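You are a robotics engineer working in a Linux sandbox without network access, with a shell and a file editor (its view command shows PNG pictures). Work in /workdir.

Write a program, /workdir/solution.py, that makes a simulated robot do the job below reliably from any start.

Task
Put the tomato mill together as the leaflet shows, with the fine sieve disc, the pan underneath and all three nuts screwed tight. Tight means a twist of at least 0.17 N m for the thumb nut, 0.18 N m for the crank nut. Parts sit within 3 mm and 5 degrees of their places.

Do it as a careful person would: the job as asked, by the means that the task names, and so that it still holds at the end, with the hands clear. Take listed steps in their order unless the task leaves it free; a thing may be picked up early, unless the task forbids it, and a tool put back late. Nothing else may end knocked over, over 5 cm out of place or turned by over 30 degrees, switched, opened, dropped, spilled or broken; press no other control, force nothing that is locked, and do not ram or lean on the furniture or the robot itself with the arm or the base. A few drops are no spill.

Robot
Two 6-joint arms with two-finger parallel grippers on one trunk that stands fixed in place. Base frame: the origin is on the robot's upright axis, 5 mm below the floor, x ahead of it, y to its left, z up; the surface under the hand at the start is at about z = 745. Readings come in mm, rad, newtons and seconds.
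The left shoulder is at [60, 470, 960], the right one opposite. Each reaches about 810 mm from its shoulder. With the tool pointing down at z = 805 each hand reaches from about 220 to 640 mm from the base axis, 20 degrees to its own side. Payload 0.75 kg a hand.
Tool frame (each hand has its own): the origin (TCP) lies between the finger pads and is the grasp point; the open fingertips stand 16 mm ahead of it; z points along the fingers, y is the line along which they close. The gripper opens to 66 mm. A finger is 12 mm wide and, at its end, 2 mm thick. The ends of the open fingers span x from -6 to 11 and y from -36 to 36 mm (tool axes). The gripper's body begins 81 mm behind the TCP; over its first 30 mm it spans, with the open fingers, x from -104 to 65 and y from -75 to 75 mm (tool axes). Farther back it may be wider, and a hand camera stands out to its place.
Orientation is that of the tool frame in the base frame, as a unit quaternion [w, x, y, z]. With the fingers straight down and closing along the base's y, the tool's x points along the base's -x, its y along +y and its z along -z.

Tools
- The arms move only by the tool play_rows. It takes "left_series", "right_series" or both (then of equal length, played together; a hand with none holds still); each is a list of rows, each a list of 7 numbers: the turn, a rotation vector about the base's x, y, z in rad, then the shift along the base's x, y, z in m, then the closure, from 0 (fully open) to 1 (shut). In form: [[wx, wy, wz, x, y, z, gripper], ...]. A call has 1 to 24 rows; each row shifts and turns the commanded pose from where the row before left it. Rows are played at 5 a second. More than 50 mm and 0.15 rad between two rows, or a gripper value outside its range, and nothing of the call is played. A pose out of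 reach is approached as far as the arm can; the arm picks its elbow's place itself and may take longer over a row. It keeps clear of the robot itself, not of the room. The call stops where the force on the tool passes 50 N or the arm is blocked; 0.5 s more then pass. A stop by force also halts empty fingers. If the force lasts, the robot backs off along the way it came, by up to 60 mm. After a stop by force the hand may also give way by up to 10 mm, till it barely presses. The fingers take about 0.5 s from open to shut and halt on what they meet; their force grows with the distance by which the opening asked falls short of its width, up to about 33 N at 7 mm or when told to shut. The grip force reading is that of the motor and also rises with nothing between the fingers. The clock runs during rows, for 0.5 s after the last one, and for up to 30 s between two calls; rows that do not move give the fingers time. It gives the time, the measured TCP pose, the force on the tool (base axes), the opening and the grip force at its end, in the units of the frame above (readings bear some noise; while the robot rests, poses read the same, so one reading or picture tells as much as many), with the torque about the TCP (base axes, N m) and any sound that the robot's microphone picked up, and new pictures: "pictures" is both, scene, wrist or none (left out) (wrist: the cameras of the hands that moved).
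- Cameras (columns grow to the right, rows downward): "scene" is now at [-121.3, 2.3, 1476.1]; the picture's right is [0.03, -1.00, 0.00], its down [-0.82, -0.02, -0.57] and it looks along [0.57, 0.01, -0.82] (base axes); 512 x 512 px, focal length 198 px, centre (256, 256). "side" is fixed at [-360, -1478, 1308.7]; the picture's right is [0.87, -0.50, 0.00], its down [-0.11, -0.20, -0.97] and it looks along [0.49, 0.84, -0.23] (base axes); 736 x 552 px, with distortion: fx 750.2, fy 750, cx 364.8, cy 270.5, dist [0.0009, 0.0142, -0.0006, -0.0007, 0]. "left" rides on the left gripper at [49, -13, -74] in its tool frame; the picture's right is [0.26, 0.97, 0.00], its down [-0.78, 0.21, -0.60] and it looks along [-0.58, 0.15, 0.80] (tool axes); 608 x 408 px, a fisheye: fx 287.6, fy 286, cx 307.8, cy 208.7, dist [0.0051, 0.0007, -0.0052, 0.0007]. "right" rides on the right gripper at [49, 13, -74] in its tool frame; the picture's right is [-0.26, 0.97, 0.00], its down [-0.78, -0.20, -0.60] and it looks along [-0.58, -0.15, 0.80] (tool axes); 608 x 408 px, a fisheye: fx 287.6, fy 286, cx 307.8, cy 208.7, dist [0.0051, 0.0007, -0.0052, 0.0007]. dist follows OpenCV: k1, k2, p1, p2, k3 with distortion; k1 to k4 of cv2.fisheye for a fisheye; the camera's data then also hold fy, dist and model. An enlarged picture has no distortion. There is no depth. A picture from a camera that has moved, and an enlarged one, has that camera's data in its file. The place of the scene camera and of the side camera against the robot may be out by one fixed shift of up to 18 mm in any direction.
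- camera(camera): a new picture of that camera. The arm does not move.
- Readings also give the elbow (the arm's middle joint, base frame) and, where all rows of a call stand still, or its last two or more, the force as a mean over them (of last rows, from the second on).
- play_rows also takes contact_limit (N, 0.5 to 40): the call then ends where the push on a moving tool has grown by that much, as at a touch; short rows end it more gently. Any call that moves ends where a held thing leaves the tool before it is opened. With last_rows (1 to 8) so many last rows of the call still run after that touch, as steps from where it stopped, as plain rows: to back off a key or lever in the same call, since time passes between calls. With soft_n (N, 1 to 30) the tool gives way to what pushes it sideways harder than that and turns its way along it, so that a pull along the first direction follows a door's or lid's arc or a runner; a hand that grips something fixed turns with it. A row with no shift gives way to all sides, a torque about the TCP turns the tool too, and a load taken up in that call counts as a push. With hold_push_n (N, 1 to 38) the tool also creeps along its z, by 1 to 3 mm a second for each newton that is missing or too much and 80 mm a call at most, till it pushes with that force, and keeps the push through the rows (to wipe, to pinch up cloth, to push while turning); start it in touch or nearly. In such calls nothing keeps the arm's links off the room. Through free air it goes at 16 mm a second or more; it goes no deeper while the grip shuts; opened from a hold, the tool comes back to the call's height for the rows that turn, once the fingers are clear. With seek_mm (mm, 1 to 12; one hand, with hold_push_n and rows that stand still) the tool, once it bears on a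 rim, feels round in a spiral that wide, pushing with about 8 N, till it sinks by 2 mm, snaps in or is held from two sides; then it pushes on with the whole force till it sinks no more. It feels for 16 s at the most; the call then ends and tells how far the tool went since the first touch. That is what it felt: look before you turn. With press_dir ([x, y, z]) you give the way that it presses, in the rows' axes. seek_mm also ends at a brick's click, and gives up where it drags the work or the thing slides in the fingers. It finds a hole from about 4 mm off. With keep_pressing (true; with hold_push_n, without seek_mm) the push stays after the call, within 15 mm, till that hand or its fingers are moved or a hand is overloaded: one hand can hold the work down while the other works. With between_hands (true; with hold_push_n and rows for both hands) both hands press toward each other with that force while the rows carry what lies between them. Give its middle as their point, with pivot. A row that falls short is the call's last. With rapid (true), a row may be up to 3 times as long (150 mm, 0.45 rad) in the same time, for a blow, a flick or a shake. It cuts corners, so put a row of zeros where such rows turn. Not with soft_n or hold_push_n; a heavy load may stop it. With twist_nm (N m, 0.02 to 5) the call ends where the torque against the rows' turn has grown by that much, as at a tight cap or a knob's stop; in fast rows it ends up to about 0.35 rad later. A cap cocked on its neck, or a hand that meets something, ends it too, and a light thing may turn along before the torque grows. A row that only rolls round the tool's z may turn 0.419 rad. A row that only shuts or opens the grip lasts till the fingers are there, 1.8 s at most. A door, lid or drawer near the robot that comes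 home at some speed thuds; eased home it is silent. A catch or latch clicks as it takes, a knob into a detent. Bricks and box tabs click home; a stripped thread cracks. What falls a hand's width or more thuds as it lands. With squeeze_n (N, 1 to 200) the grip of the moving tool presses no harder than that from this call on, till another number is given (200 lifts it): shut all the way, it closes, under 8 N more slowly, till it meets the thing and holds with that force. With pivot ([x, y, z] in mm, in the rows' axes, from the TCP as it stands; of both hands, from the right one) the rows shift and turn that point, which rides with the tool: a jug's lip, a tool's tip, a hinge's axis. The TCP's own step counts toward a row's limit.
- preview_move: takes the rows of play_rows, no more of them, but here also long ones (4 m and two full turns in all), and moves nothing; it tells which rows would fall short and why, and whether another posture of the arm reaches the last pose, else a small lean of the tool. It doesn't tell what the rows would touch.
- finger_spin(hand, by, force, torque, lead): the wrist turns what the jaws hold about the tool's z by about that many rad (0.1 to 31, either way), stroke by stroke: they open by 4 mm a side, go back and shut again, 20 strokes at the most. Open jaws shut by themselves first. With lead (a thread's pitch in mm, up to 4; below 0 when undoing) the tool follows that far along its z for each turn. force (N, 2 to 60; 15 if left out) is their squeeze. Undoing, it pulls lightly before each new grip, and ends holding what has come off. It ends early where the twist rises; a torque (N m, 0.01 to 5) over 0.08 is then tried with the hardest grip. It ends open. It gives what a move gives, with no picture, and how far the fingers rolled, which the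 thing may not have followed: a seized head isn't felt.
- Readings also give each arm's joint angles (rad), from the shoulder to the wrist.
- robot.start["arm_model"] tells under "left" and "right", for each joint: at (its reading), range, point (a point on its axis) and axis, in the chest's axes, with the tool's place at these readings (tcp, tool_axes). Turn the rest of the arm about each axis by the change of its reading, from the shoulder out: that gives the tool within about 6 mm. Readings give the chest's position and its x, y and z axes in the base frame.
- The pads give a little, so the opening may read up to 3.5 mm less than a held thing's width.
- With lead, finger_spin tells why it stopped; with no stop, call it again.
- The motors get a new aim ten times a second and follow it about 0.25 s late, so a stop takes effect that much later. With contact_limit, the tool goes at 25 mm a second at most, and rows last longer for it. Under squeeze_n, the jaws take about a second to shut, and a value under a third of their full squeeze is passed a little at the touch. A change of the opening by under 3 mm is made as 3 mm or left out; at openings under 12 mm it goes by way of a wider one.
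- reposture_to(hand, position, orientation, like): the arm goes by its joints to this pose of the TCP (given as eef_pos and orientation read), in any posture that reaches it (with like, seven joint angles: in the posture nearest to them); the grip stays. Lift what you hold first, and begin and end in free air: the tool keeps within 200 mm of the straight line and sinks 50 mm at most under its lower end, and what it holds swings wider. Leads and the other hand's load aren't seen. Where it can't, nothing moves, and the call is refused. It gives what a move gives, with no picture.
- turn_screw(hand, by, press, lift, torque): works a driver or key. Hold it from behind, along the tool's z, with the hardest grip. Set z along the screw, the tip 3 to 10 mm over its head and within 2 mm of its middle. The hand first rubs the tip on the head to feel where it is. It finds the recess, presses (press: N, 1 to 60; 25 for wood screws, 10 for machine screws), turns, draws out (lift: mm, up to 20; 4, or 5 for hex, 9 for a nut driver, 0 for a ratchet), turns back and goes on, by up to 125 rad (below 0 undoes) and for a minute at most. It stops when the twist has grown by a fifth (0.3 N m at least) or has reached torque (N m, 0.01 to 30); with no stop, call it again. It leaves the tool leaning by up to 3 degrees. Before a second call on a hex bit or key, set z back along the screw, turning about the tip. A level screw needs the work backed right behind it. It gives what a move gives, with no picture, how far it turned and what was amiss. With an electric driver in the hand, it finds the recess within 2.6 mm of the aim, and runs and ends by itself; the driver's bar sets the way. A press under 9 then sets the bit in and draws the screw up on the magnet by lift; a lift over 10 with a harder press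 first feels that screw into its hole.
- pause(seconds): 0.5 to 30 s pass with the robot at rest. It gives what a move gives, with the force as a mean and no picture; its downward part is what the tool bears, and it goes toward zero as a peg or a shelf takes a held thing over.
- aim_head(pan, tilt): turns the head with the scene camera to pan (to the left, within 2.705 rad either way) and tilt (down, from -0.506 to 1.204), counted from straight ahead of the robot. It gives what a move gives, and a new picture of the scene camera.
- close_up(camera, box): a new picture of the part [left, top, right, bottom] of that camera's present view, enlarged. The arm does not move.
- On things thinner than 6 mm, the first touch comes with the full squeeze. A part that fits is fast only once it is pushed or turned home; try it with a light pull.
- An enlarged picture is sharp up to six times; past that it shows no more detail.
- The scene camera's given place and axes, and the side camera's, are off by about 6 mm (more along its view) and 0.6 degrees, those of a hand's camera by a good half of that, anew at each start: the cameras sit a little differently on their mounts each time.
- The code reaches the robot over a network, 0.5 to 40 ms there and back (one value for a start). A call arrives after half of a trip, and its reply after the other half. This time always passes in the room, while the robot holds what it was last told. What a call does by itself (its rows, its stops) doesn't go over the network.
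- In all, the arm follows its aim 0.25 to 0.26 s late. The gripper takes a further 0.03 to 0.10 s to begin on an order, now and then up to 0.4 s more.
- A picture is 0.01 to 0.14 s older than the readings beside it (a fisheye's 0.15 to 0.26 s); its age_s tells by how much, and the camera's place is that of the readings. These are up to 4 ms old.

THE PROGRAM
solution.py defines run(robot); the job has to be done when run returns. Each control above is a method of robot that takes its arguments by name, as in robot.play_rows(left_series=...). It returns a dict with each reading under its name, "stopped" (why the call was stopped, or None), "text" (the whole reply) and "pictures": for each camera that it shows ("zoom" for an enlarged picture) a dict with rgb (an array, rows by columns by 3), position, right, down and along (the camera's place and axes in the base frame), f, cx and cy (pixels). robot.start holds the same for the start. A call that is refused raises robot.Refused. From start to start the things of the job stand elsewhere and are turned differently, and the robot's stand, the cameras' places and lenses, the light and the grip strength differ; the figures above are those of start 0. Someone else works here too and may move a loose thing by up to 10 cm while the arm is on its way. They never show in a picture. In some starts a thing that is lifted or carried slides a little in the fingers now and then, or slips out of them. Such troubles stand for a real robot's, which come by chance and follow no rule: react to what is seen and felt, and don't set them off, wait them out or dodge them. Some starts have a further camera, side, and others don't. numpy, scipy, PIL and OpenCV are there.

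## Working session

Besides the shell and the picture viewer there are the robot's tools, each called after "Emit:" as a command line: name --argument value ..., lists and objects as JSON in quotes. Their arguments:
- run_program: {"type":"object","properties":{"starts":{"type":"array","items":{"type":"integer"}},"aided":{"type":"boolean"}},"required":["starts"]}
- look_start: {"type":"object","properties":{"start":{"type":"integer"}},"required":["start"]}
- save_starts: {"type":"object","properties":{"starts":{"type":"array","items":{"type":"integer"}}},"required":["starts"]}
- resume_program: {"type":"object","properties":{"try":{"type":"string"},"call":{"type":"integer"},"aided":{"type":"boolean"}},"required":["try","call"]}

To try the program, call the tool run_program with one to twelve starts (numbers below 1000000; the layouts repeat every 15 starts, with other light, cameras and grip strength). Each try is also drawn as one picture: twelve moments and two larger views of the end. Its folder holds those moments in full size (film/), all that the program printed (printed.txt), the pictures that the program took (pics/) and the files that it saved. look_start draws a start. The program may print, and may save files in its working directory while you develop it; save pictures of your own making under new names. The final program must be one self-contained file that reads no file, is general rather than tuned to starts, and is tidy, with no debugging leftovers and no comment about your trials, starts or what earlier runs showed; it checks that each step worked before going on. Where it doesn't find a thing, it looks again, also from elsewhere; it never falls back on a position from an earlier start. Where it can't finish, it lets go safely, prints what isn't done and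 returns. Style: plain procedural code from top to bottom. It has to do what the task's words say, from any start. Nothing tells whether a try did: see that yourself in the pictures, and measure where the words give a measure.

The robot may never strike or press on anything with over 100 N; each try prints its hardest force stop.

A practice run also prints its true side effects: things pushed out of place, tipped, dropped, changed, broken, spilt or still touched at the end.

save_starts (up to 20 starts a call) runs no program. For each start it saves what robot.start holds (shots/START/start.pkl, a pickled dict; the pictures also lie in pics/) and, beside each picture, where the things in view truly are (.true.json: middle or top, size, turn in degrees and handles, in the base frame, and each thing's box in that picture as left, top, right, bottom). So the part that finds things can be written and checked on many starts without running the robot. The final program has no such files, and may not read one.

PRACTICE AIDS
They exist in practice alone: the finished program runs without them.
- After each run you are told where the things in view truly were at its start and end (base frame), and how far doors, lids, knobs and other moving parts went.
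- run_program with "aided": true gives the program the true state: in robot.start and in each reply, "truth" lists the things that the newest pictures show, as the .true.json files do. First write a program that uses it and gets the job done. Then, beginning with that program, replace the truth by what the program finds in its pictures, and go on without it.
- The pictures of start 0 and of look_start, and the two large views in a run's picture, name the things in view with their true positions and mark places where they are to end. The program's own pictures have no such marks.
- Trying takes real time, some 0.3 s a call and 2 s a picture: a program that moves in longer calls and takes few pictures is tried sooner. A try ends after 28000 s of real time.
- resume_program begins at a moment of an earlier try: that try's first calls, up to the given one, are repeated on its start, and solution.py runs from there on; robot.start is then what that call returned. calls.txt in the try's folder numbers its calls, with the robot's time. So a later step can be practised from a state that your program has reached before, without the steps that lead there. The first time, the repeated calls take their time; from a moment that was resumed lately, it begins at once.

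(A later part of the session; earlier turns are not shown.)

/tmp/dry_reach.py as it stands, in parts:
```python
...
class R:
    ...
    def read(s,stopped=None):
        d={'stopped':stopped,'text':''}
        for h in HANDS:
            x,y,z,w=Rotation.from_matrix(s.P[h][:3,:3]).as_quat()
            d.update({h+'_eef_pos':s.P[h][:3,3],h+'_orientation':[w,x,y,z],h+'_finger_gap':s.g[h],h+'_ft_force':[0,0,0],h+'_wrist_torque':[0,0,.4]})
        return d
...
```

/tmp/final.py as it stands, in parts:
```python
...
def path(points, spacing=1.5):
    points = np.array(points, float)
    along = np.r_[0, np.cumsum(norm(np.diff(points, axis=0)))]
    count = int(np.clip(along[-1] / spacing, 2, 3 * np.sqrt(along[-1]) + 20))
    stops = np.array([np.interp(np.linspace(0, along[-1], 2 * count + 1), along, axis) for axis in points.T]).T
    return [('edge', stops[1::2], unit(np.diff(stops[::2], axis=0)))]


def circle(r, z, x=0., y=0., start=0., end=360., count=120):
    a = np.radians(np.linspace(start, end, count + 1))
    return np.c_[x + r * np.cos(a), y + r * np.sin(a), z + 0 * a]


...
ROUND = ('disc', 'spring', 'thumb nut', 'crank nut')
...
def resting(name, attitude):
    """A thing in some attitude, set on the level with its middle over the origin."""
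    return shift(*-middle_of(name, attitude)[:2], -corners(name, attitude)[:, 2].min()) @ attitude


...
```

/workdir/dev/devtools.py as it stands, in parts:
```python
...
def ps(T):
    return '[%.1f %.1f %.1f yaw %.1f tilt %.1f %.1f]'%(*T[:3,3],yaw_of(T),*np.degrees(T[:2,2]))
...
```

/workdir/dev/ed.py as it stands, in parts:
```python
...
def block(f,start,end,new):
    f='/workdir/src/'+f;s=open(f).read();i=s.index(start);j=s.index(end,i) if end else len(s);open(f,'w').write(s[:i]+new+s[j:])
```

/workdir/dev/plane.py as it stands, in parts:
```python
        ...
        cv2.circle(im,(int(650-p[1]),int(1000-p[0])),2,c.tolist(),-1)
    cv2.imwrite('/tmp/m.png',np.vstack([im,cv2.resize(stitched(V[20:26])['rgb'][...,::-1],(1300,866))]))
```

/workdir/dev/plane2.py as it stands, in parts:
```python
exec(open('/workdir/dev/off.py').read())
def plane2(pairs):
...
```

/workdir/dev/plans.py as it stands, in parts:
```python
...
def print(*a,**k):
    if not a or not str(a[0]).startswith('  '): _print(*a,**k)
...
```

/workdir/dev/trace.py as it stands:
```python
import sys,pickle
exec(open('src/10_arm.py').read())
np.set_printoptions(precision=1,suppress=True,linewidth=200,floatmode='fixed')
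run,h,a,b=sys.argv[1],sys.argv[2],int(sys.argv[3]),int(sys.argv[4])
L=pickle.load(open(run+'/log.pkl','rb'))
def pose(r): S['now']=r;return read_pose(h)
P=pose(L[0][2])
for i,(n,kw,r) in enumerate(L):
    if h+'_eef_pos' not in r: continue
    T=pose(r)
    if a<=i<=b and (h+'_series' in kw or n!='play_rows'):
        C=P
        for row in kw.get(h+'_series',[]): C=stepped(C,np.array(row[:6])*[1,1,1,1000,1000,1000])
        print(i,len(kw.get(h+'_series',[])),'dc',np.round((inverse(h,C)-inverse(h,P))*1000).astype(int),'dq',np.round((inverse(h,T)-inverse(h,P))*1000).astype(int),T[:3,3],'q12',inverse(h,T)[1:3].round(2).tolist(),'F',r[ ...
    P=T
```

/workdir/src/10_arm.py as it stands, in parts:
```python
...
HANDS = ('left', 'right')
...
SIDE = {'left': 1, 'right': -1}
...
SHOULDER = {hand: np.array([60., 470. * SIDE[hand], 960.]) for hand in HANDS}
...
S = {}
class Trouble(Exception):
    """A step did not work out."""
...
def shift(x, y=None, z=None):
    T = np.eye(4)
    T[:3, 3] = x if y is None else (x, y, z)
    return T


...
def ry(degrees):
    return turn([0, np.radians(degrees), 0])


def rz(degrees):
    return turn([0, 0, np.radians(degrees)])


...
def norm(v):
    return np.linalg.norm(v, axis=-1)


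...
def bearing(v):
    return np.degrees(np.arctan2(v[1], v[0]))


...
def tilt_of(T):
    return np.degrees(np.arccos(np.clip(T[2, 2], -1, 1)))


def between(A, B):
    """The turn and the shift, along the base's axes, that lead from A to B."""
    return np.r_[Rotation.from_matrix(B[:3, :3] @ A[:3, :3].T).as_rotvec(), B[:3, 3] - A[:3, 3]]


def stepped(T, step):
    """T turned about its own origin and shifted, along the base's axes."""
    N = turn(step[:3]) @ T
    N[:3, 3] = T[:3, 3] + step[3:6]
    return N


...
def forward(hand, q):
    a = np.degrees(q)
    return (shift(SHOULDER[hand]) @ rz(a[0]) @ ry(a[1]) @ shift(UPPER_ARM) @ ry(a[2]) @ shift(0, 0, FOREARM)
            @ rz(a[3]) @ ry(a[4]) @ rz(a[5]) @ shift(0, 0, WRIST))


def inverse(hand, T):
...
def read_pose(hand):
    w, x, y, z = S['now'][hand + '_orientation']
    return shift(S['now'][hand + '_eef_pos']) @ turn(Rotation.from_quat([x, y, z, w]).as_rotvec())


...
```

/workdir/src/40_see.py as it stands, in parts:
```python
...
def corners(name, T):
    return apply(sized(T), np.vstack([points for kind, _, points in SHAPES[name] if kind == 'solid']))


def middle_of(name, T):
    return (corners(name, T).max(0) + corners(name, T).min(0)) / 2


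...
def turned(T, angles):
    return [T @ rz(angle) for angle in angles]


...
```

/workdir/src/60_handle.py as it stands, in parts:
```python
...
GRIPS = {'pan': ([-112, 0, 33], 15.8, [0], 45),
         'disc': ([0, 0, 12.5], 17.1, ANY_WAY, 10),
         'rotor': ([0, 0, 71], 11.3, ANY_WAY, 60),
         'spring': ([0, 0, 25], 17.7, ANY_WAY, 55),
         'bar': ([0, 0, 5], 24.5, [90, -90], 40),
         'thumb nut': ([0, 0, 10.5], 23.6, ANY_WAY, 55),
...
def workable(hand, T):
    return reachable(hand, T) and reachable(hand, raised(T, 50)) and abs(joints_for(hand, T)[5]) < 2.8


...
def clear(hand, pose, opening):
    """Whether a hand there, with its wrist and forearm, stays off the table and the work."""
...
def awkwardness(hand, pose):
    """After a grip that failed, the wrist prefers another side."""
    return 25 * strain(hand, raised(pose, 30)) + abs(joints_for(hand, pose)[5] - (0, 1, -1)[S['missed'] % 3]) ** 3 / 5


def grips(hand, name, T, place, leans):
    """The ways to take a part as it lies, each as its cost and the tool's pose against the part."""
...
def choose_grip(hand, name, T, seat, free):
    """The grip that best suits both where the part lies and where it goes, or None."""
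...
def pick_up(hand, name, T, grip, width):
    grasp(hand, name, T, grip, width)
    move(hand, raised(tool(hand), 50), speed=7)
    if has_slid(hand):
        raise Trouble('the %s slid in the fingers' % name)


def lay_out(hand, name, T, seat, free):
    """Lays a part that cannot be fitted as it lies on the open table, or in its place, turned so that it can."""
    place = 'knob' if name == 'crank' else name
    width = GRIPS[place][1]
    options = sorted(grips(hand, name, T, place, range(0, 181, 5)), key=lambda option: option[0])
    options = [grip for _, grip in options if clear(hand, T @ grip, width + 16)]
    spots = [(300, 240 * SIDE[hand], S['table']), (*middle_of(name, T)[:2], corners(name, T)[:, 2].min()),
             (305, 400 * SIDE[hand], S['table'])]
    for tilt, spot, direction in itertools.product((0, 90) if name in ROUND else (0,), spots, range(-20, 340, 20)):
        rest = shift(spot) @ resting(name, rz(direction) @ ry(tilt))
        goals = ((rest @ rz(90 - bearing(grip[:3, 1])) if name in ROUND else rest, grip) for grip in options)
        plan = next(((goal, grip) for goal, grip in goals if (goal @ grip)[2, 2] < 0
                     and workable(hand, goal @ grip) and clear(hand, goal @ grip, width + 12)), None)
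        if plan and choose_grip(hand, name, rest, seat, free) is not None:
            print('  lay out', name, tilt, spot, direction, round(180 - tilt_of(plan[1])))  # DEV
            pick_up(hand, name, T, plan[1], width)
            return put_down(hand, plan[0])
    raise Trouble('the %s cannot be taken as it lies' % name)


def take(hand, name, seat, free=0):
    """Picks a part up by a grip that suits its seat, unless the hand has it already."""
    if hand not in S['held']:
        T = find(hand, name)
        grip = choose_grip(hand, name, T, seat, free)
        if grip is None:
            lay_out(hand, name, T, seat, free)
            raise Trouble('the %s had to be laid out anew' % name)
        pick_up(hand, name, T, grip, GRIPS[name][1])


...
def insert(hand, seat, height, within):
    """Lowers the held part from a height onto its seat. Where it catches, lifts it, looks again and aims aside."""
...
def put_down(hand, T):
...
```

```bash
cd /workdir && cat > dev/fric.py <<'E'
import sys,pickle,glob
exec(open('/workdir/src/10_arm.py').read())
np.set_printoptions(precision=1,suppress=True,linewidth=200,floatmode='fixed')
def series(run,h):
    L=pickle.load(open(run+'/log.pkl','rb'))
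    def pose(r): S['now']=r;return read_pose(h)
    C=pose(L[0][2]);out=[];qp=inverse(h,C)
    for i,(n,kw,r) in enumerate(L):
        if h+'_eef_pos' not in r or h+'_series' not in kw: continue
        T=pose(r);c0=inverse(h,C)
        for row in kw[h+'_series']: C=stepped(C,np.array(row[:6])*[1,1,1,1000,1000,1000])
        dc=inverse(h,C)-c0
        if r['stopped']: C=T
        q=inverse(h,T)
        J=np.array([between(T,forward(h,q+1e-4*e))/1e-4 for e in np.eye(6)[[1,2,4]]])
        tau=J@np.r_[r[h+'_wrist_torque'],np.array(r[h+'_ft_force'])/1000]
        load = 1.3 * np.cos(q[1]) + 6.6 * np.sin(q[1]) + 3.9 * np.sin(q[1] + q[2])
        out.append([i,q[1],q[2],load,*tau,*(1000*(inverse(h,C)-q))[1:3],*(1000*(q-qp))[1:3],1000*dc[1],len(kw[h+'_series']),norm(r[h+'_ft_force']),'force' in (r['stopped'] or '')]);qp=q
    return np.array(out)
if __name__=='__main__':
  for run in sys.argv[1:]:
    s=run[5:]
    for h in HANDS:
        A=series(run,h);cal=A[A[:,0]<52]
        s+=' | %s cal %.2f top %s ratio %.2f lag %d F %d el %.1f %.1f stops %d'%(h[0],(cal[:,4]/cal[:,3]).max(),np.sort(A[:,4])[-3:],np.sort(A[:,4]/A[:,3])[-2],A[:,7].min(),A[:,13].max(),*np.percentile(A[:,5],[1,99]),A[:,14].sum())
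    print(s)
E
python3 dev/fric.py runs/041_start* runs/037_start*
```

```text
041_start32 | l cal 0.55 top [6.4 6.9 7.0] ratio 1.13 lag -73 F 37 el -3.8 4.1 stops 0 | r cal 0.18 top [6.2 7.0 7.9] ratio 1.16 lag -74 F 28 el -4.5 4.2 stops 0
041_start33 | l cal 0.14 top [5.9 6.0 6.1] ratio 0.83 lag -72 F 34 el -3.0 3.8 stops 0 | r cal 0.23 top [4.0 6.0 6.3] ratio 0.98 lag -71 F 25 el -4.4 3.8 stops 0
041_start34 | l cal 0.44 top [4.6 4.8 5.3] ratio 0.82 lag -93 F 32 el -4.0 4.6 stops 0 | r cal 0.18 top [5.0 5.1 5.1] ratio 0.82 lag -72 F 25 el -4.8 4.7 stops 0
041_start35 | l cal 0.30 top [6.0 6.2 6.3] ratio 1.10 lag -116 F 33 el -3.6 4.0 stops 0 | r cal 0.48 top [6.1 6.2 6.4] ratio 0.94 lag -66 F 24 el -5.1 4.5 stops 0
041_start36 | l cal 0.24 top [6.4 6.7 6.7] ratio 1.13 lag -72 F 42 el -4.4 4.6 stops 1 | r cal 0.21 top [6.8 7.0 7.4] ratio 1.19 lag -70 F 35 el -4.8 4.4 stops 0
041_start37 | l cal 0.22 top [6.9 7.0 7.1] ratio 1.02 lag -73 F 39 el -3.2 4.1 stops 0 | r cal 0.21 top [6.6 6.7 7.0] ratio 1.08 lag -62 F 31 el -4.4 4.7 stops 0
041_start38 | l cal 0.17 top [5.3 5.8 6.4] ratio 0.78 lag -77 F 34 el -3.5 4.2 stops 0 | r cal 0.22 top [6.0 6.0 6.2] ratio 0.94 lag -53 F 27 el -4.7 4.3 stops 0
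041_start39 | l cal 0.14 top [5.9 6.3 7.3] ratio 1.01 lag -65 F 48 el -3.3 3.8 stops 0 | r cal 0.15 top [6.6 6.9 7.8] ratio 0.77 lag -60 F 33 el -4.4 4.2 stops 0
041_start40 | l cal 0.20 top [5.2 5.5 6.9] ratio 0.77 lag -64 F 40 el -3.7 3.8 stops 0 | r cal 0.20 top [6.7 6.8 7.5] ratio 0.98 lag -56 F 30 el -4.7 4.4 stops 0
041_start41 | l cal 0.25 top [6.6 6.9 6.9] ratio 1.08 lag -91 F 38 el -4.1 4.5 stops 0 | r cal 0.19 top [6.8 6.8 6.9] ratio 1.10 lag -57 F 29 el -4.6 4.2 stops 0
041_start42 | l cal 0.18 top [5.4 5.9 7.1] ratio 1.13 lag -51 F 28 el -3.3 4.5 stops 1 | r cal 0.22 top [ 9.0  9.6 10.2] ratio 0.97 lag -87 F 35 el -4.4 4.5 stops 8
041_start43 | l cal 0.19 top [5.9 6.0 6.2] ratio 1.27 lag -96 F 28 el -3.6 4.2 stops 0 | r cal 0.49 top [5.6 7.1 7.3] ratio 1.23 lag -70 F 31 el -4.5 3.9 stops 0
037_start20 | l cal 0.16 top [3.7 4.0 4.8] ratio 0.66 lag -113 F 29 el -3.4 4.1 stops 0 | r cal 0.21 top [3.7 3.9 4.4] ratio 0.51 lag -68 F 23 el -4.7 4.4 stops 0
037_start21 | l cal 0.15 top [4.0 4.3 4.4] ratio 0.63 lag -92 F 29 el -4.5 4.6 stops 0 | r cal 0.21 top [4.4 4.5 4.7] ratio 0.56 lag -76 F 20 el -4.1 4.6 stops 0
037_start22 | l cal 0.21 top [3.5 3.5 3.6] ratio 0.58 lag -77 F 34 el -4.4 4.8 stops 0 | r cal 0.19 top [3.6 4.1 5.5] ratio 0.58 lag -67 F 24 el -4.9 4.6 stops 0
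037_start23 | l cal 0.28 top [3.6 3.8 3.9] ratio 0.57 lag -89 F 27 el -3.2 3.9 stops 0 | r cal 0.19 top [4.5 4.6 4.7] ratio 0.56 lag -58 F 20 el -4.5 4.2 stops 0
037_start24 | l cal 0.15 top [3.9 4.1 4.2] ratio 0.77 lag -109 F 35 el -3.0 3.6 stops 0 | r cal 0.17 top [4.3 4.5 5.0] ratio 0.54 lag -75 F 23 el -4.9 4.3 stops 0
037_start25 | l cal 0.28 top [4.0 4.1 4.2] ratio 0.63 lag -80 F 38 el -3.5 4.1 stops 0 | r cal 0.21 top [4.0 4.9 5.4] ratio 0.51 lag -46 F 27 el -5.0 4.6 stops 0
037_start26 | l cal 0.17 top [3.9 4.2 4.8] ratio 0.63 lag -86 F 44 el -4.5 4.8 stops 0 | r cal 0.18 top [3.4 3.7 3.8] ratio 0.47 lag -64 F 29 el -5.0 4.6 stops 0
037_start27 | l cal 0.21 top [4.1 4.2 4.4] ratio 0.62 lag -100 F 36 el -3.9 4.6 stops 0 | r cal 0.21 top [4.6 5.2 5.8] ratio 0.57 lag -84 F 22 el -4.8 4.6 stops 0
037_start28 | l cal 0.20 top [3.7 4.4 4.4] ratio 0.52 lag -87 F 39 el -3.7 4.6 stops 0 | r cal 0.12 top [4.3 4.7 5.0] ratio 0.52 lag -58 F 25 el -4.7 4.2 stops 0
037_start29 | l cal 0.25 top [3.6 3.7 4.0] ratio 0.65 lag -92 F 32 el -3.5 4.4 stops 0 | r cal 0.16 top [4.0 5.0 5.2] ratio 0.52 lag -77 F 21 el -4.7 4.4 stops 0
037_start30 | l cal 0.17 top [3.6 3.7 3.8] ratio 0.63 lag -87 F 30 el -2.8 3.6 stops 0 | r cal 0.22 top [3.2 3.4 3.8] ratio 0.41 lag -55 F 22 el -4.5 4.1 stops 0
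037_start31 | l cal 0.21 top [2.5 2.6 3.8] ratio 0.39 lag -40 F 25 el -3.3 4.0 stops 0 | r cal 0.35 top [3.4 3.6 3.9] ratio 0.39 lag -48 F 30 el -6.7 4.5 stops 0
```

```bash
cd /workdir && diff /tmp/src_v37/10_arm.py src/10_arm.py; python3 dev/fric.py runs/040_start2* runs/031_start1* ; cat > /tmp/f.py <<'E'
exec(open('/workdir/dev/fric.py').read().split("if __name__")[0])
sys.path.insert(0,'/workdir/dev')
im=np.full((800,1500,3),255,'u1')
for k,run in enumerate(['037_start27','037_start20','041_start42','041_start32','041_start36','041_start34']):
    A=series('runs/'+run,'right');x0,y0=k%3*500,k//3*400
    for t in range(-4,11,2): cv2.line(im,(x0,y0+280-t*25),(x0+480,y0+280-t*25),(220,220,220));cv2.putText(im,str(t),(x0,y0+280-t*25),0,.4,(0,0,0))
    cv2.putText(im,run,(x0+100,y0+15),0,.5,(0,0,0))
    for a in A:
        c=(0,0,255) if a[11]<-20 and a[12]<24 else (255,0,0) if a[11]<-20 else (160,160,160)
        cv2.circle(im,(x0+int(a[3]*42),y0+280-int(a[4]*25)),2,c,-1)
    if k in(0,3,4): print(run);print(A[np.argsort(-A[:,4])[:8]])
cv2.imwrite('/tmp/m.png',im)
E
python3 /tmp/f.py
```

```text
0a1,5
> """Puts the tomato mill together as its leaflet shows.
> 
> The arms and cameras are calibrated against each other, and things are measured by fitting their edges to pictures.
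> The mill is drawn within reach of both arms; then each part is fitted and checked. The steps are listed at the end.
> """
13a19,20
> 
> # The middle of the table, and how thick the boards are on which the parts lie, in mm.
14a22
> BOARD = 9.6
241,242c249,250
< def eased(hand, T, axis=None):
<     """The pose, leaned about an axis or away from the shoulder, as little as brings it within easy reach."""
---
> def eased(hand, T, axis=None, bend=0.8):
>     """The pose, leaned about an axis or away from the shoulder, as little as lets the elbow bend that far."""
248c256
<     return min(poses, key=lambda pose: max(strain(hand, pose), 0.1))
---
>     return max(poses, key=lambda pose: min(joints_for(hand, pose)[2], bend))
040_start25 | l cal 0.31 top [4.9 6.4 6.4] ratio 0.79 lag -63 F 40 el -4.7 3.6 stops 0 | r cal 0.17 top [6.0 6.1 6.3] ratio 0.88 lag -47 F 27 el -3.2 4.4 stops 0
040_start26 | l cal 0.20 top [5.8 6.1 6.5] ratio 1.08 lag -71 F 46 el -5.2 4.5 stops 1 | r cal 0.19 top [6.7 6.9 7.1] ratio 1.07 lag -54 F 35 el -4.3 5.6 stops 0
040_start28 | l cal 0.20 top [4.5 4.5 4.6] ratio 0.79 lag -50 F 22 el -3.2 4.2 stops 0 | r cal 0.12 top [4.9 5.4 5.6] ratio 0.88 lag -52 F 24 el -3.2 3.5 stops 0
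031_start1 | l cal 0.17 top [3.5 3.5 3.8] ratio 0.66 lag -111 F 27 el -3.4 3.8 stops 0 | r cal 0.16 top [3.7 5.9 6.5] ratio 0.65 lag -64 F 22 el -5.1 4.2 stops 0
031_start11 | l cal 0.28 top [4.0 4.0 4.1] ratio 0.66 lag -95 F 31 el -4.4 4.8 stops 0 | r cal 0.15 top [4.0 4.1 4.4] ratio 0.48 lag -54 F 21 el -4.5 4.1 stops 0
031_start12 | l cal 0.16 top [3.7 4.4 4.7] ratio 0.65 lag -103 F 31 el -5.1 4.5 stops 0 | r cal 0.17 top [3.6 6.1 6.7] ratio 0.68 lag -63 F 22 el -5.3 4.7 stops 0
031_start13 | l cal 0.19 top [4.1 4.1 4.3] ratio 0.75 lag -97 F 31 el -4.5 4.2 stops 0 | r cal 0.18 top [4.6 4.8 5.4] ratio 0.51 lag -82 F 22 el -4.7 4.1 stops 0
037_start27
[[ 242.0    0.9    0.8    9.8    5.8    2.5   -0.3  -40.2   -7.6  -33.7  -88.4  -80.6   10.0   10.7    0.0]
 [ 243.0    0.7    0.8    9.0    5.2    2.7    0.2  -58.8   32.8 -206.9  -66.3 -225.5   24.0    8.5    0.0]
 [ 672.0    0.7    1.0    9.1    4.6    5.1    2.1  -28.1   24.8   -0.1    0.0   -4.4    1.0   15.8    0.0]
 [ 293.0    0.9    1.0    9.6    4.2    1.7   -0.4  -28.3  -11.4  -68.7  -42.7 -105.9   10.0    8.3    0.0]
 [ 777.0    1.0    0.8   10.0    4.1    1.4   -0.8  -19.5  -29.1  -57.4  -38.6  -97.8   10.0    8.9    0.0]
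 [ 779.0    0.7    0.8    9.1    4.1    2.4    0.2  -34.0    7.3  -32.4  -39.0  -41.6    5.0    7.3    0.0]
 [ 294.0    0.7    0.8    9.0    3.8    1.7   -0.3  -39.3   17.5 -192.6 -145.7 -203.6   18.0    7.1    0.0]
 [ 642.0    0.7    1.0    9.1    3.8    4.6    2.3  -29.5   27.4    0.6   -1.4   -4.9    1.0   14.2    0.0]]
041_start32
[[ 126.0    0.2    1.9    6.0    7.9    0.7   -2.2  -36.1  -18.5   -2.6    3.2   -0.0    1.0   26.8    0.0]
 [ 125.0    0.2    1.9    6.0    7.0   -0.6   -2.5  -38.7  -15.4 -272.8  438.5 -263.1   15.0   26.5    0.0]
 [ 124.0    0.5    1.5    7.9    6.2   -2.5   -4.2  -48.4  -10.8 -300.0  450.7 -356.7   24.0   28.7    0.0]
 [ 350.0    0.9    0.9    9.8    4.4    1.9   -0.2  -32.8  -22.1  -55.1  -54.4  -95.3   10.0    8.5    0.0]
 [1226.0    0.5    1.4    7.9    4.1    4.7    1.5  -13.0   15.2   -0.6    0.6   -5.3    1.0   12.6    0.0]
 [ 351.0    0.7    0.8    9.0    4.1    1.6   -0.2  -37.4   -6.5 -222.7  -31.2 -227.2   22.0    8.3    0.0]
 [ 516.0    0.9    1.0    9.6    3.6    1.4   -0.6  -46.5   14.4  -77.7  -21.8 -116.8   10.0    7.7    0.0]
 [1012.0    1.0    0.8   10.0    3.6    1.2   -0.6  -59.7   55.5  -71.9  -31.3 -122.7   11.0    8.2    0.0]]
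041_start36
[[ 154.0    0.2    2.0    5.7    7.4   -0.1   -2.2  -38.3  -17.7   -0.5   -0.1   -0.0    1.0   27.6    0.0]
 [ 395.0    0.8    1.0    9.6    7.0    3.5    0.4  -45.3  -26.5  -52.0  -35.2  -96.0   11.0   12.0    0.0]
 [ 153.0    0.2    2.0    5.7    6.8   -0.8   -2.3  -38.8  -17.8 -390.0  624.7 -378.3   21.0   26.7    0.0]
 [ 152.0    0.6    1.4    8.3    5.3   -4.8   -5.5  -50.5  -13.5 -225.4  369.0 -276.4   24.0   35.7    0.0]
 [ 396.0    0.6    0.9    8.9    4.6    1.1   -0.9  -46.8  -19.0 -195.9 -119.3 -197.4   24.0   12.1    0.0]
 [ 181.0    0.8    1.0    9.3    4.0   -3.5   -5.5  -49.0  -13.1    9.7  -16.1  -35.4   17.0   28.1    0.0]
 [ 452.0    0.9    1.0    9.7    3.8    1.9    0.1  -31.3  -26.2  -80.5  -15.9 -115.3   12.0    6.7    0.0]
 [ 182.0    0.8    1.0    9.3    3.8   -5.1   -6.7  -43.6  -23.1   -5.2    9.8    0.1    1.0   35.6    0.0]]
```

View /tmp/m.png

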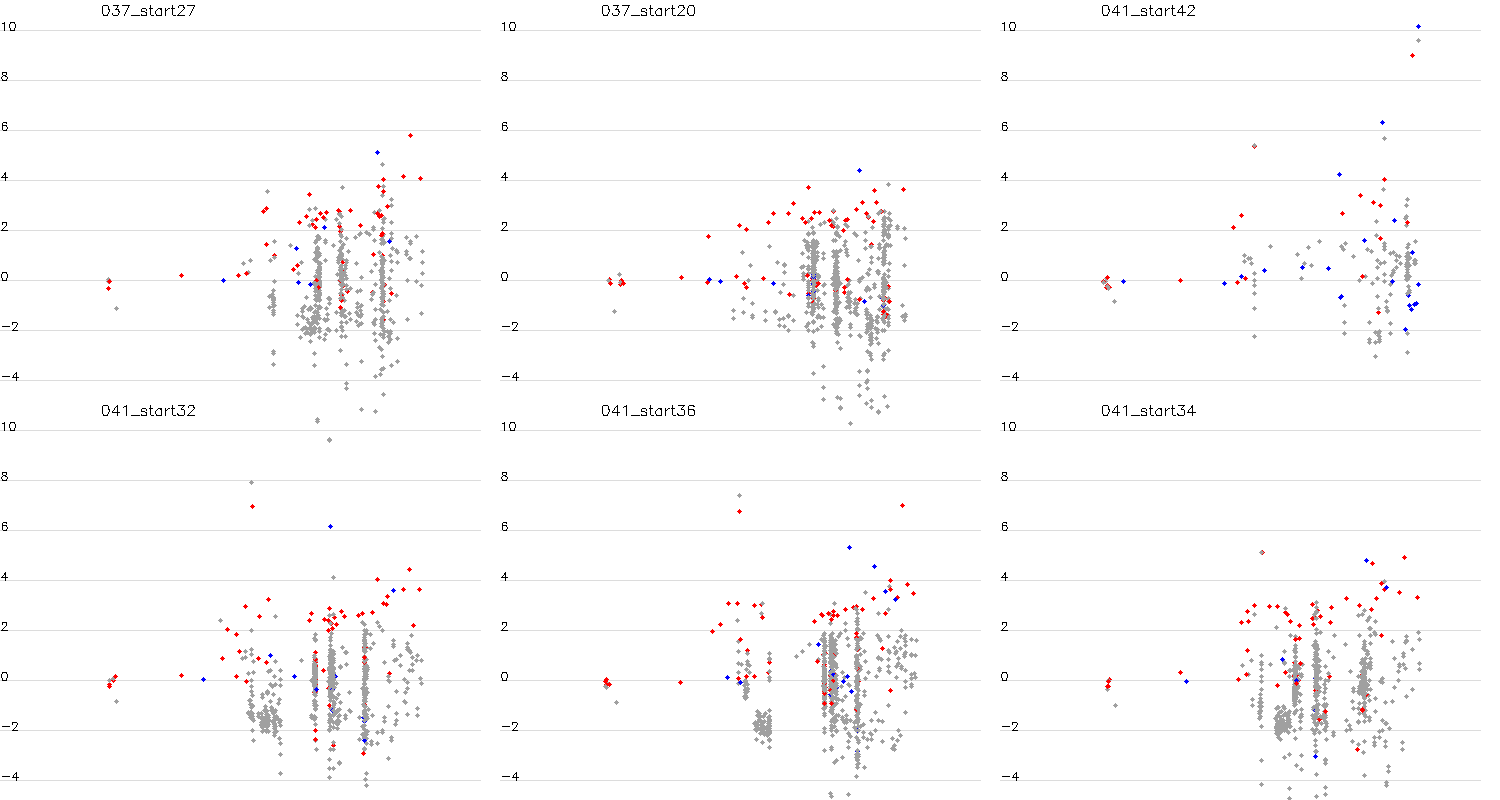

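```bash
cd /workdir && cat > /tmp/f.py <<'E'
exec(open('/workdir/dev/fric.py').read().split("if __name__")[0])
import re,collections
R=collections.defaultdict(list)
for run in glob.glob('runs/041_start*')+glob.glob('runs/037_start*')+glob.glob('runs/031_start*'):
    A={h:series(run,h) for h in HANDS}
    for l in open(run+'/out.txt'):
        m=re.match(r'(\d+) +at grip ([a-z ]+) (\d+)',l)
        if m:
            a=A['left' if m[2] in('pan','disc') else 'right'];c=int(m[1]);b=a[(a[:,0]==c+3)]
            g=a[a[:,0]==c+2]
            if len(b) and b[0,11]<-40: R[m[2]].append((round(g[0,3]+.9*np.sin(np.radians(int(m[3]))),2),int(m[3]),round(g[0,2],2),round(b[0,4],1),int(b[0,9]),run[6:8]+'_'+run.split('start')[1]))
for n,r in R.items():
    print(n,len(r),' '.join('%.1f/%d/%.2f:%.1f'%x[:4] for x in sorted(r)[-(34 if n=='rotor' else 9):]))
E
python3 /tmp/f.py
```

```text
pan 36 9.0/7/1.31:4.3 9.0/7/1.31:4.8 9.5/7/1.15:4.3 9.5/7/1.15:4.8 9.5/7/1.14:4.2 9.5/7/1.13:4.4 9.5/7/1.12:4.9 9.7/7/1.06:4.5 9.7/7/1.04:4.3
disc 32 8.8/5/1.39:3.8 8.9/5/1.39:3.9 8.9/5/1.39:3.6 9.0/0/1.29:3.5 9.1/0/1.26:4.1 9.1/0/1.26:5.1 9.2/0/1.25:3.9 9.4/0/1.14:3.7 9.5/0/1.12:3.4
rotor 35 9.1/0/1.21:3.3 9.6/10/1.06:5.1 9.6/10/1.03:4.4 9.6/10/1.04:3.4 9.6/0/0.96:3.7 9.7/0/0.95:3.8 9.7/15/1.06:4.6 9.8/20/1.02:4.5 9.9/5/0.91:4.0 9.9/5/0.90:4.3 9.9/20/1.01:3.2 9.9/10/0.92:4.9 9.9/20/1.00:4.9 9.9/20/1.00:5.5 10.1/25/0.98:5.0 10.1/25/0.98:5.0 10.1/30/1.01:7.0 10.1/30/1.00:4.7 10.1/25/0.93:9.0 10.2/25/0.94:4.6 10.2/25/0.91:6.7 10.2/25/0.92:5.8 10.2/25/0.93:5.0 10.2/30/0.96:5.0 10.2/30/0.95:4.8 10.2/30/0.95:5.1 10.2/30/0.95:6.5 10.3/30/0.93:4.4 10.3/30/0.93:6.6 10.3/30/0.92:5.0 10.5/45/0.90:10.2 10.7/50/0.89:6.2 10.7/50/0.89:3.0 10.7/50/0.89:5.7
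spring 31 10.1/25/1.03:4.0 10.1/15/0.92:3.4 10.2/25/0.99:3.8 10.3/25/0.95:4.0 10.3/25/0.94:3.7 10.3/25/0.92:2.2 10.5/45/0.97:2.7 10.5/45/0.97:2.9 10.7/40/0.84:1.8
bar 31 9.6/0/1.08:3.7 9.6/0/1.09:3.3 9.6/0/1.07:4.5 9.7/0/1.04:3.5 9.7/0/1.03:3.6 9.8/0/0.97:3.2 10.7/40/0.85:3.7 10.7/40/0.83:1.4 10.7/40/0.82:1.6
thumb nut 63 9.6/0/1.10:3.2 9.7/30/1.26:3.5 9.8/0/0.99:2.9 9.8/0/0.98:3.2 9.8/0/0.97:3.2 9.9/10/1.00:3.4 10.0/10/0.98:3.8 10.2/30/1.02:2.4 10.5/30/0.89:3.6
crank 31 10.2/10/0.84:4.1 10.2/20/0.94:3.5 10.3/20/0.91:4.2 10.3/20/0.91:3.1 10.3/20/0.87:3.8 10.3/20/0.88:3.6 10.7/15/0.54:0.8 10.7/40/0.84:2.1 10.8/40/0.76:4.0
crank nut 26 8.0/0/1.62:2.5 8.0/0/1.61:2.8 8.1/0/1.60:2.7 8.2/0/1.59:2.8 8.2/0/1.56:3.5 8.3/0/1.54:2.8 8.3/0/1.54:3.0 8.3/0/1.53:3.0 9.3/0/1.19:2.8
```

```bash
cd /workdir && grep -n -B8 -A32 'lay out' runs/041_start37/out.txt | cut -c1-170; python3 dev/trace.py runs/041_start37 right 1085 1112 | cut -c1-200 | tail -22
```

```text
213-915   left 0.5 22.8 65.6
214-931   TIGHTEN [0.19, 0.15, 0.19, 0.21, 0.2, 0.24, 0.25, 0.23, 0.28, 0.24, 0.28, 0.27, 0.32, 0.28, 0.37] 0.161 22.4
215-931 TIGHT [0.28, 0.32, 0.37] 0.16
216-940   see frame [222] 0.71 0.64 [282.4 -47.2 738.6 yaw -99.8 tilt 0.0 -0.1]
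217-941   see frame [223] 0.71 0.71 [282.4 -46.6 738.6 yaw -99.8 tilt 0.0 -0.1]
218-943   see thumb nut [224, 225] 0.90 0.90 [-0.2 87.2 153.2 yaw 0.0 tilt 0.2 0.0]
219-943   FITTED thumb nut [-0.2 87.2 153.2 yaw 0.0 tilt 0.2 0.0] [-0.3 -0.1 -0.8]
220-949   see frame [226] 0.79 0.79 [282.3 -46.9 738.6 yaw -100.0 tilt 0.0 -0.0]
221:949   lay out crank 0 (300, -240, np.float64(738.4407229737952)) -20 15
222-957   see crank [227] 0.57 0.57 0.21 [662.8 -123.3 747.9 yaw 10.2 tilt -0.0 0.0]
223-959   see crank [227, 228] 0.58 0.61 0.58 0.54 [664.2 -123.2 746.6 yaw 10.5 tilt -0.0 0.0]
224-959   see crank [228] 0.67 [664.8 -123.4 746.6 yaw 10.2 tilt -0.0 0.0]
225-965   at grip crank 15 [ 0.55  1.19  0.54 -0.    1.19  0.02] [ 0.3 -0.1  0.1]
226-968 Trying again, as the right arm stopped: stopped in row 11 (right hand): the held thing left the tool; the commanded pose is now the measured one.
227-985   search frame [(0.47, [282, -47], 0), (0.12, [284, -192], 0), (0.12, [284, -163], 0)]
228-985   see frame [229] 0.84 [282.2 -47.1 738.6 yaw -100.0 tilt 0.0 -0.1]
229-985   see frame [229] 0.84 [282.4 -47.2 738.5 yaw -100.0 tilt 0.0 -0.0]
230-986   see frame [235] 0.84 0.84 [282.3 -47.1 738.6 yaw -100.0 tilt 0.0 -0.1]
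231-991   see frame [236] 0.79 0.79 [282.4 -47.1 738.8 yaw -99.8 tilt 0.0 0.0]
232-997   search crank [(0.51, [495, -70], 0), (0.5, [571, 14], 0), (0.5, [665, -15], 0)]
233-1007   see crank [243, 244] 0.29 0.29 [499.9 -69.7 752.3 yaw -167.6 tilt -0.5 1.6]
234-1007   inspect crank [243, 244] 0.29 0.0 [499.9 -69.7 752.3 yaw -167.6 tilt -0.5 1.6] 2
235-1007   search crank [(0.81, [668, -110], 90), (0.62, [544, -51], 77), (0.55, [591, 25], 80)]
236-1017   see crank [245, 246] 0.58 0.58 [668.0 -111.0 757.3 yaw -8.4 tilt 8.2 56.6]
237-1017   inspect crank [245, 246] 0.58 0.0 [668.0 -111.0 757.3 yaw -8.4 tilt 8.2 56.6] 93
238-1017 Trying again, as the crank cannot be taken as it lies.
239-1032   search frame [(0.49, [282, -47], 0), (0.12, [284, -192], 0), (0.12, [284, -163], 0)]
240-1032   see frame [247] 0.85 [282.2 -47.1 738.6 yaw -100.0 tilt 0.0 -0.1]
241-1032   see frame [247] 0.84 [282.4 -47.2 738.4 yaw -100.0 tilt 0.0 -0.0]
242-1033   see frame [253] 0.84 0.84 [282.2 -47.1 738.7 yaw -100.0 tilt 0.0 -0.1]
243-1038   see frame [254] 0.80 0.80 [282.3 -47.1 738.6 yaw -100.0 tilt 0.0 -0.1]
244-1044   search crank [(0.52, [495, -70], 0), (0.5, [533, -157], 0), (0.5, [665, -15], 0)]
245-1054   see crank [261, 262] 0.30 0.30 [500.5 -69.7 751.3 yaw -167.3 tilt -0.8 2.7]
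246-1054   inspect crank [261, 262] 0.3 0.0 [500.5 -69.7 751.3 yaw -167.3 tilt -0.8 2.7] 3
247-1064   see crank [263, 264] 0.26 0.24 [542.8 -156.4 745.0 yaw -168.6 tilt -5.2 -2.3]
248-1064   inspect crank [263, 264] 0.26 0.0 [542.8 -156.4 745.0 yaw -168.6 tilt -5.2 -2.3] 6
249-1064   search crank [(0.81, [668, -110], 90), (0.63, [545, -51], 77), (0.55, [592, 25], 80)]
250-1074   see crank [265, 266] 0.50 0.58 [667.8 -111.2 757.8 yaw -8.4 tilt 8.2 56.6]
251-1074   inspect crank [265, 266] 0.58 0.0 [667.8 -111.2 757.8 yaw -8.4 tilt 8.2 56.6] 93
252-1074 Trying again, as the crank cannot be taken as it lies.
253-1089   search frame [(0.48, [282, -47], 0), (0.12, [284, -192], 0), (0.12, [286, 89], 0)]
1102 2 dc [0 0 0 0 0 0] dq [0 0 0 0 0 0] [ 300.6 -476.4 1063.7] q12 [-0.37, 1.93] F [7.4, 0.3, 3.3] 0.02 65.6 
1103 24 dc [ 603  848 -903   20 -237  723] dq [ 604  835 -866    9 -243  736] [ 508.2 -177.0 1019.1] q12 [0.46, 1.07] F [-10.2, -7.6, -3.1] 0.02 65.6 
1104 16 dc [ 137  190 -200    7  -55  165] dq [ 142  195 -205   -5  -52  172] [504.2 -81.0 984.8] q12 [0.66, 0.86] F [-13.1, -11.1, -3.1] 0.05 65.6 
1105 13 dc [  -3  159  123    0 -170   -6] dq [   0  140  140    5 -189   -8] [503.8 -79.9 862.7] q12 [0.8, 1.0] F [2.0, 2.0, 4.2] -0.01 65.6 
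1106 1 dc [0 0 0 0 0 0] dq [0 0 0 0 0 0] [503.8 -79.9 862.7] q12 [0.8, 1.0] F [2.0, 1.6, 4.2] 0.01 65.6 
1108 2 dc [0 0 0 0 0 0] dq [0 0 0 0 0 0] [503.8 -79.9 862.7] q12 [0.8, 1.0] F [1.8, 1.1, 4.0] -0.03 65.6 
1109 14 dc [    3    -6     7   -22   -14 -1734] dq [   -1     9    -7    -8    11 -1745] [504.3 -82.4 858.9] q12 [0.81, 1.0] F [-13.2, -10.7, -0.5] 0.03 65.6 
1110 1 dc [0 0 0 0 0 0] dq [-1  0  0  0  0 -1] [504.5 -82.7 858.9] q12 [0.81, 1.0] F [-12.7, -11.2, -2.0] 0.0 65.6 
1112 2 dc [0 0 0 0 0 0] dq [ 0  1 -1  0  1  0] [504.6 -82.6 858.9] q12 [0.81, 1.0] F [-13.1, -10.4, -0.2] 0.01 65.6 
```

View /workdir/runs/041_start37/film.png

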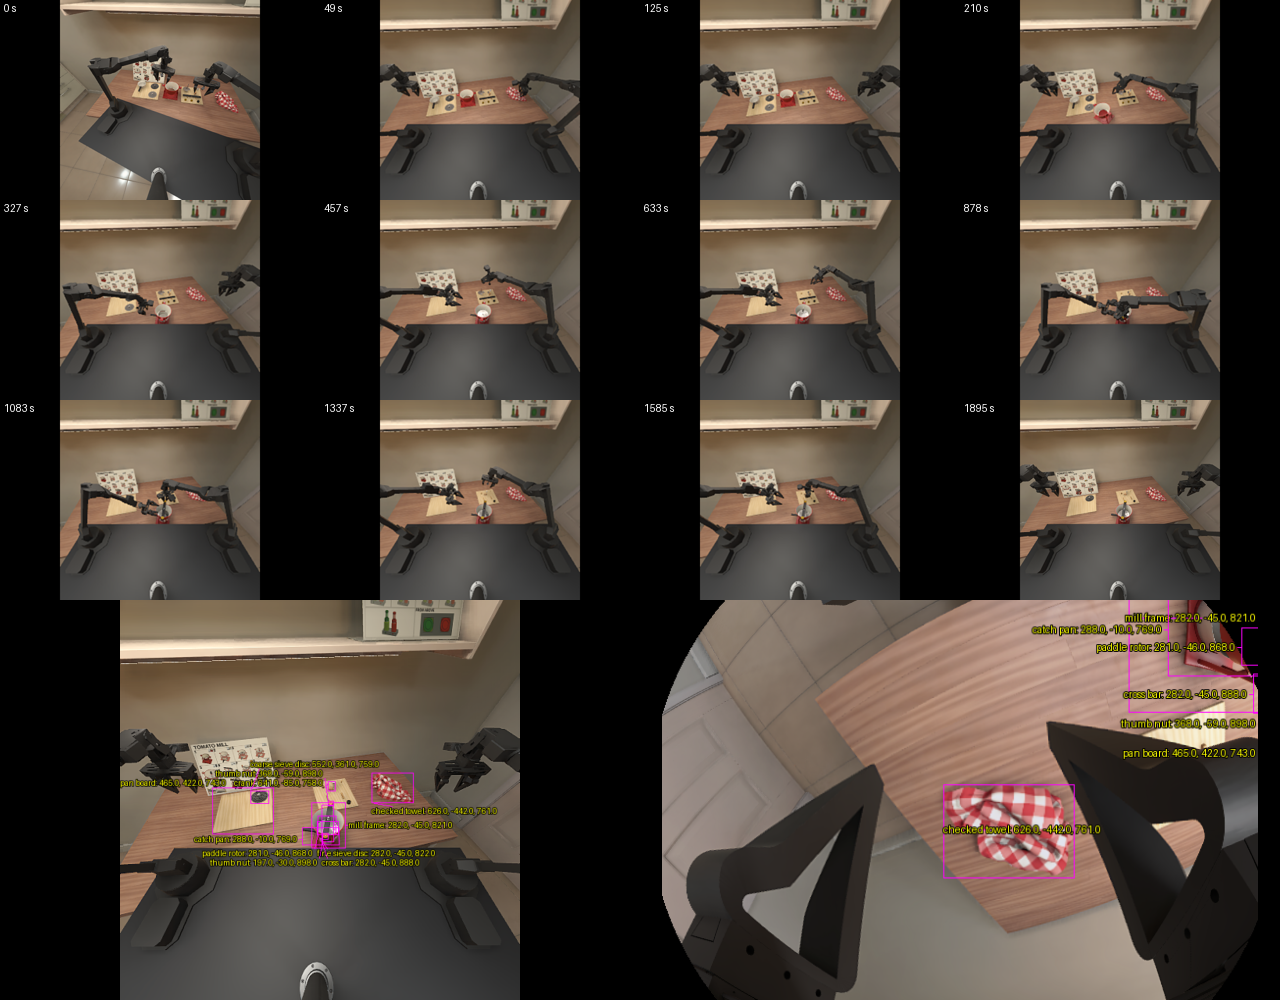

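```bash
cd /workdir; python3 - <<'E'
exec(open('dev/ed.py').read())
f='60_handle.py'
block(f,'def lay_out(','def take(','''def rests(hand, name, T, seat, free):
    """Poses to lay a part down in, on the open table or in its place, each with its cost. From most it can be
    fitted; the dearest ones leave it on its side, with its top toward the arm, to be set upright from there."""
    spots = [(300, 240 * SIDE[hand], S['table']), (305, 400 * SIDE[hand], S['table']),
             (*middle_of(name, T)[:2], corners(name, T)[:, 2].min())]
    for tilt, spot, direction in itertools.product((0, 90) if name in ROUND else (0,), spots, range(0, 360, 20)):
        rest = shift(spot) @ resting(name, rz(direction) @ ry(tilt))
        grip = choose_grip(hand, name, rest, seat, free) if tilt or not direction or name not in ROUND else None
        if grip is not None:
            yield tilt / 20 + spots.index(spot) + (180 - tilt_of(grip)) / 12 + awkwardness(hand, rest @ grip), rest
    for aside in range(-60, 61, 30) if tilt_of(T) > 45 else ():
        direction = bearing(SHOULDER[hand] - spots[0]) + aside - bearing(T[:3, 2])
        yield 20 + abs(aside) / 30, shift(spots[0]) @ resting(name, rz(direction) @ shift(-T[:3, 3]) @ T)


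def lay_out(hand, name, T, seat, free):
    """Lays a part that cannot be fitted as it lies down anew, nearer or turned."""
    place = 'knob' if name == 'crank' else name
    width, plans = GRIPS[place][1], []
    options = sorted(grips(hand, name, T, place, range(0, 181, 5)), key=lambda option: option[0])
    options = [(cost, grip) for cost, grip in options if clear(hand, T @ grip, width + 16)]
    for (later, rest), (cost, grip) in itertools.product(rests(hand, name, T, seat, free), options):
        goal = rest @ rz(90 - bearing(grip[:3, 1])) if name in ROUND else rest
        if (goal @ grip)[2, 2] < 0 and workable(hand, goal @ grip):
            plans.append((cost + awkwardness(hand, goal @ grip) + later, goal, grip))
    for _, goal, grip in sorted(plans, key=lambda plan: plan[0]):
        if clear(hand, goal @ grip, width + 12):
            print('  lay out', name, round(_, 1), ps(goal), round(180 - tilt_of(grip)))  # DEV
            pick_up(hand, name, T, grip, width)
            return put_down(hand, goal)
    raise Trouble('the %s cannot be taken as it lies' % name)


''')
E
cat dev/drop.py | head -50; cat dev/res.sh
```

```text
TN={'pan':'catch pan','disc':'fine sieve disc','rotor':'paddle rotor','spring':'coil spring','bar':'cross bar','crank':'crank','thumb nut':'thumb nut','crank nut':'crank nut'}
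CASES=[]
def true_of(name,near):
    ts=[t for t in S['robot'].camera(camera='scene').get('truth',[]) if t['name']==TN[name]]
    return min(ts,key=lambda t:-(t['centre'] not in near)) if ts else None
_lookouts=lookouts
def lookouts(hand):
    for v in itertools.islice(_lookouts(hand),2):
        if CASES: CASES[-1]['looks'].append(v['id'])
        yield v
def main(robot):
    S.update(scale=1.02, missed=0, stops=0, done=0, loose={}, tried={}, fitted={}, held={}, holding={}, width={},attempt=0)
    S.update({'taken from': {}, 'let go': []})
    take_stock(calibrate(robot))
    persist(fetch_mill)
    save_state('1')
    rng=np.random.default_rng(int(robot.start['left_eef_pos'][0]*10+robot.start['pictures']['scene']['f']*1000))
    seats={'rotor':(on_mill(79),26),'spring':(on_mill(113),78),'bar':(on_mill(145.7),42),'thumb nut':(on_mill(164.4,STUD),0),'crank':(shift(on_mill(158)[:3,3])@rz(45),31),'crank nut':(on_mill(180),0),'disc':(on_mill(75.3),14)}
    for name in ('disc','rotor','spring','bar','thumb nut','thumb nut','crank','crank nut'):
        hand='left' if name=='disc' else 'right'
        seat,free=seats[name]
        def get():
            for a in range(4):
                try:
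                    take(hand,name,seat,free)
                    if holds(hand): return True
                except Trouble as e:
                    print('trouble',e)
                    if 'not to be seen' in str(e) or 'cannot be taken' in str(e): return False
                    park(hand)
        try:
            park(hand)
            before=[t['centre'] for t in S['robot'].camera(camera='scene').get('truth',[]) if t['name']==TN[name]]
            if not get(): print('NOT TAKEN',name);continue
            h=rng.choice([0,30,70,130])
            if h: move(hand,eased(hand,raised(tool(hand),h)),speed=35)
            jaws(hand,gap(hand)+6);jaws(hand,66);S['held'].pop(hand,None)
            park(hand)
            t=true_of(name,before)
            print('DROPPED',name,h+50,t and (t['centre'],t['yaw'],t['tilt'],t['foot_top_z']),'from',S['taken from'][hand][:2,3].round())
            CASES.append({'name':name,'true':t,'looks':[],'first':len(_VIEWS),'tried':list(S['tried'][name]),'hand':hand})
            save_state('drop%d'%len(CASES))
            other,S['loose'][name]=S['loose'][name],[]
            ok=get()
            S['loose'][name]=other
            if ok:
                EYES[hand]=(hand,)
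                try: see_held(hand);print('RECOVERED',name)
                except Trouble as e: print('BAD GRIP',name,e)
            else:
#!/bin/sh
# usage: dev/res.sh RUN STATE MAINFILE : build a program that resumes from a saved state
cd /workdir
python3 - "$1" "$2" <<'P' > /tmp/blob.py
import sys,base64,pickle,glob
r,s=sys.argv[1].split('_');f='/workdir/runs/%03d_start%s/state_%s.pkl'%(int(r),s,sys.argv[2]);b=open(f,'rb').read()
print('BLOB=%r'%base64.b64encode(b).decode());print(f,'call',pickle.loads(b)['call'],file=sys.stderr)
P
dev/build.sh /tmp/blob.py "$3"
```

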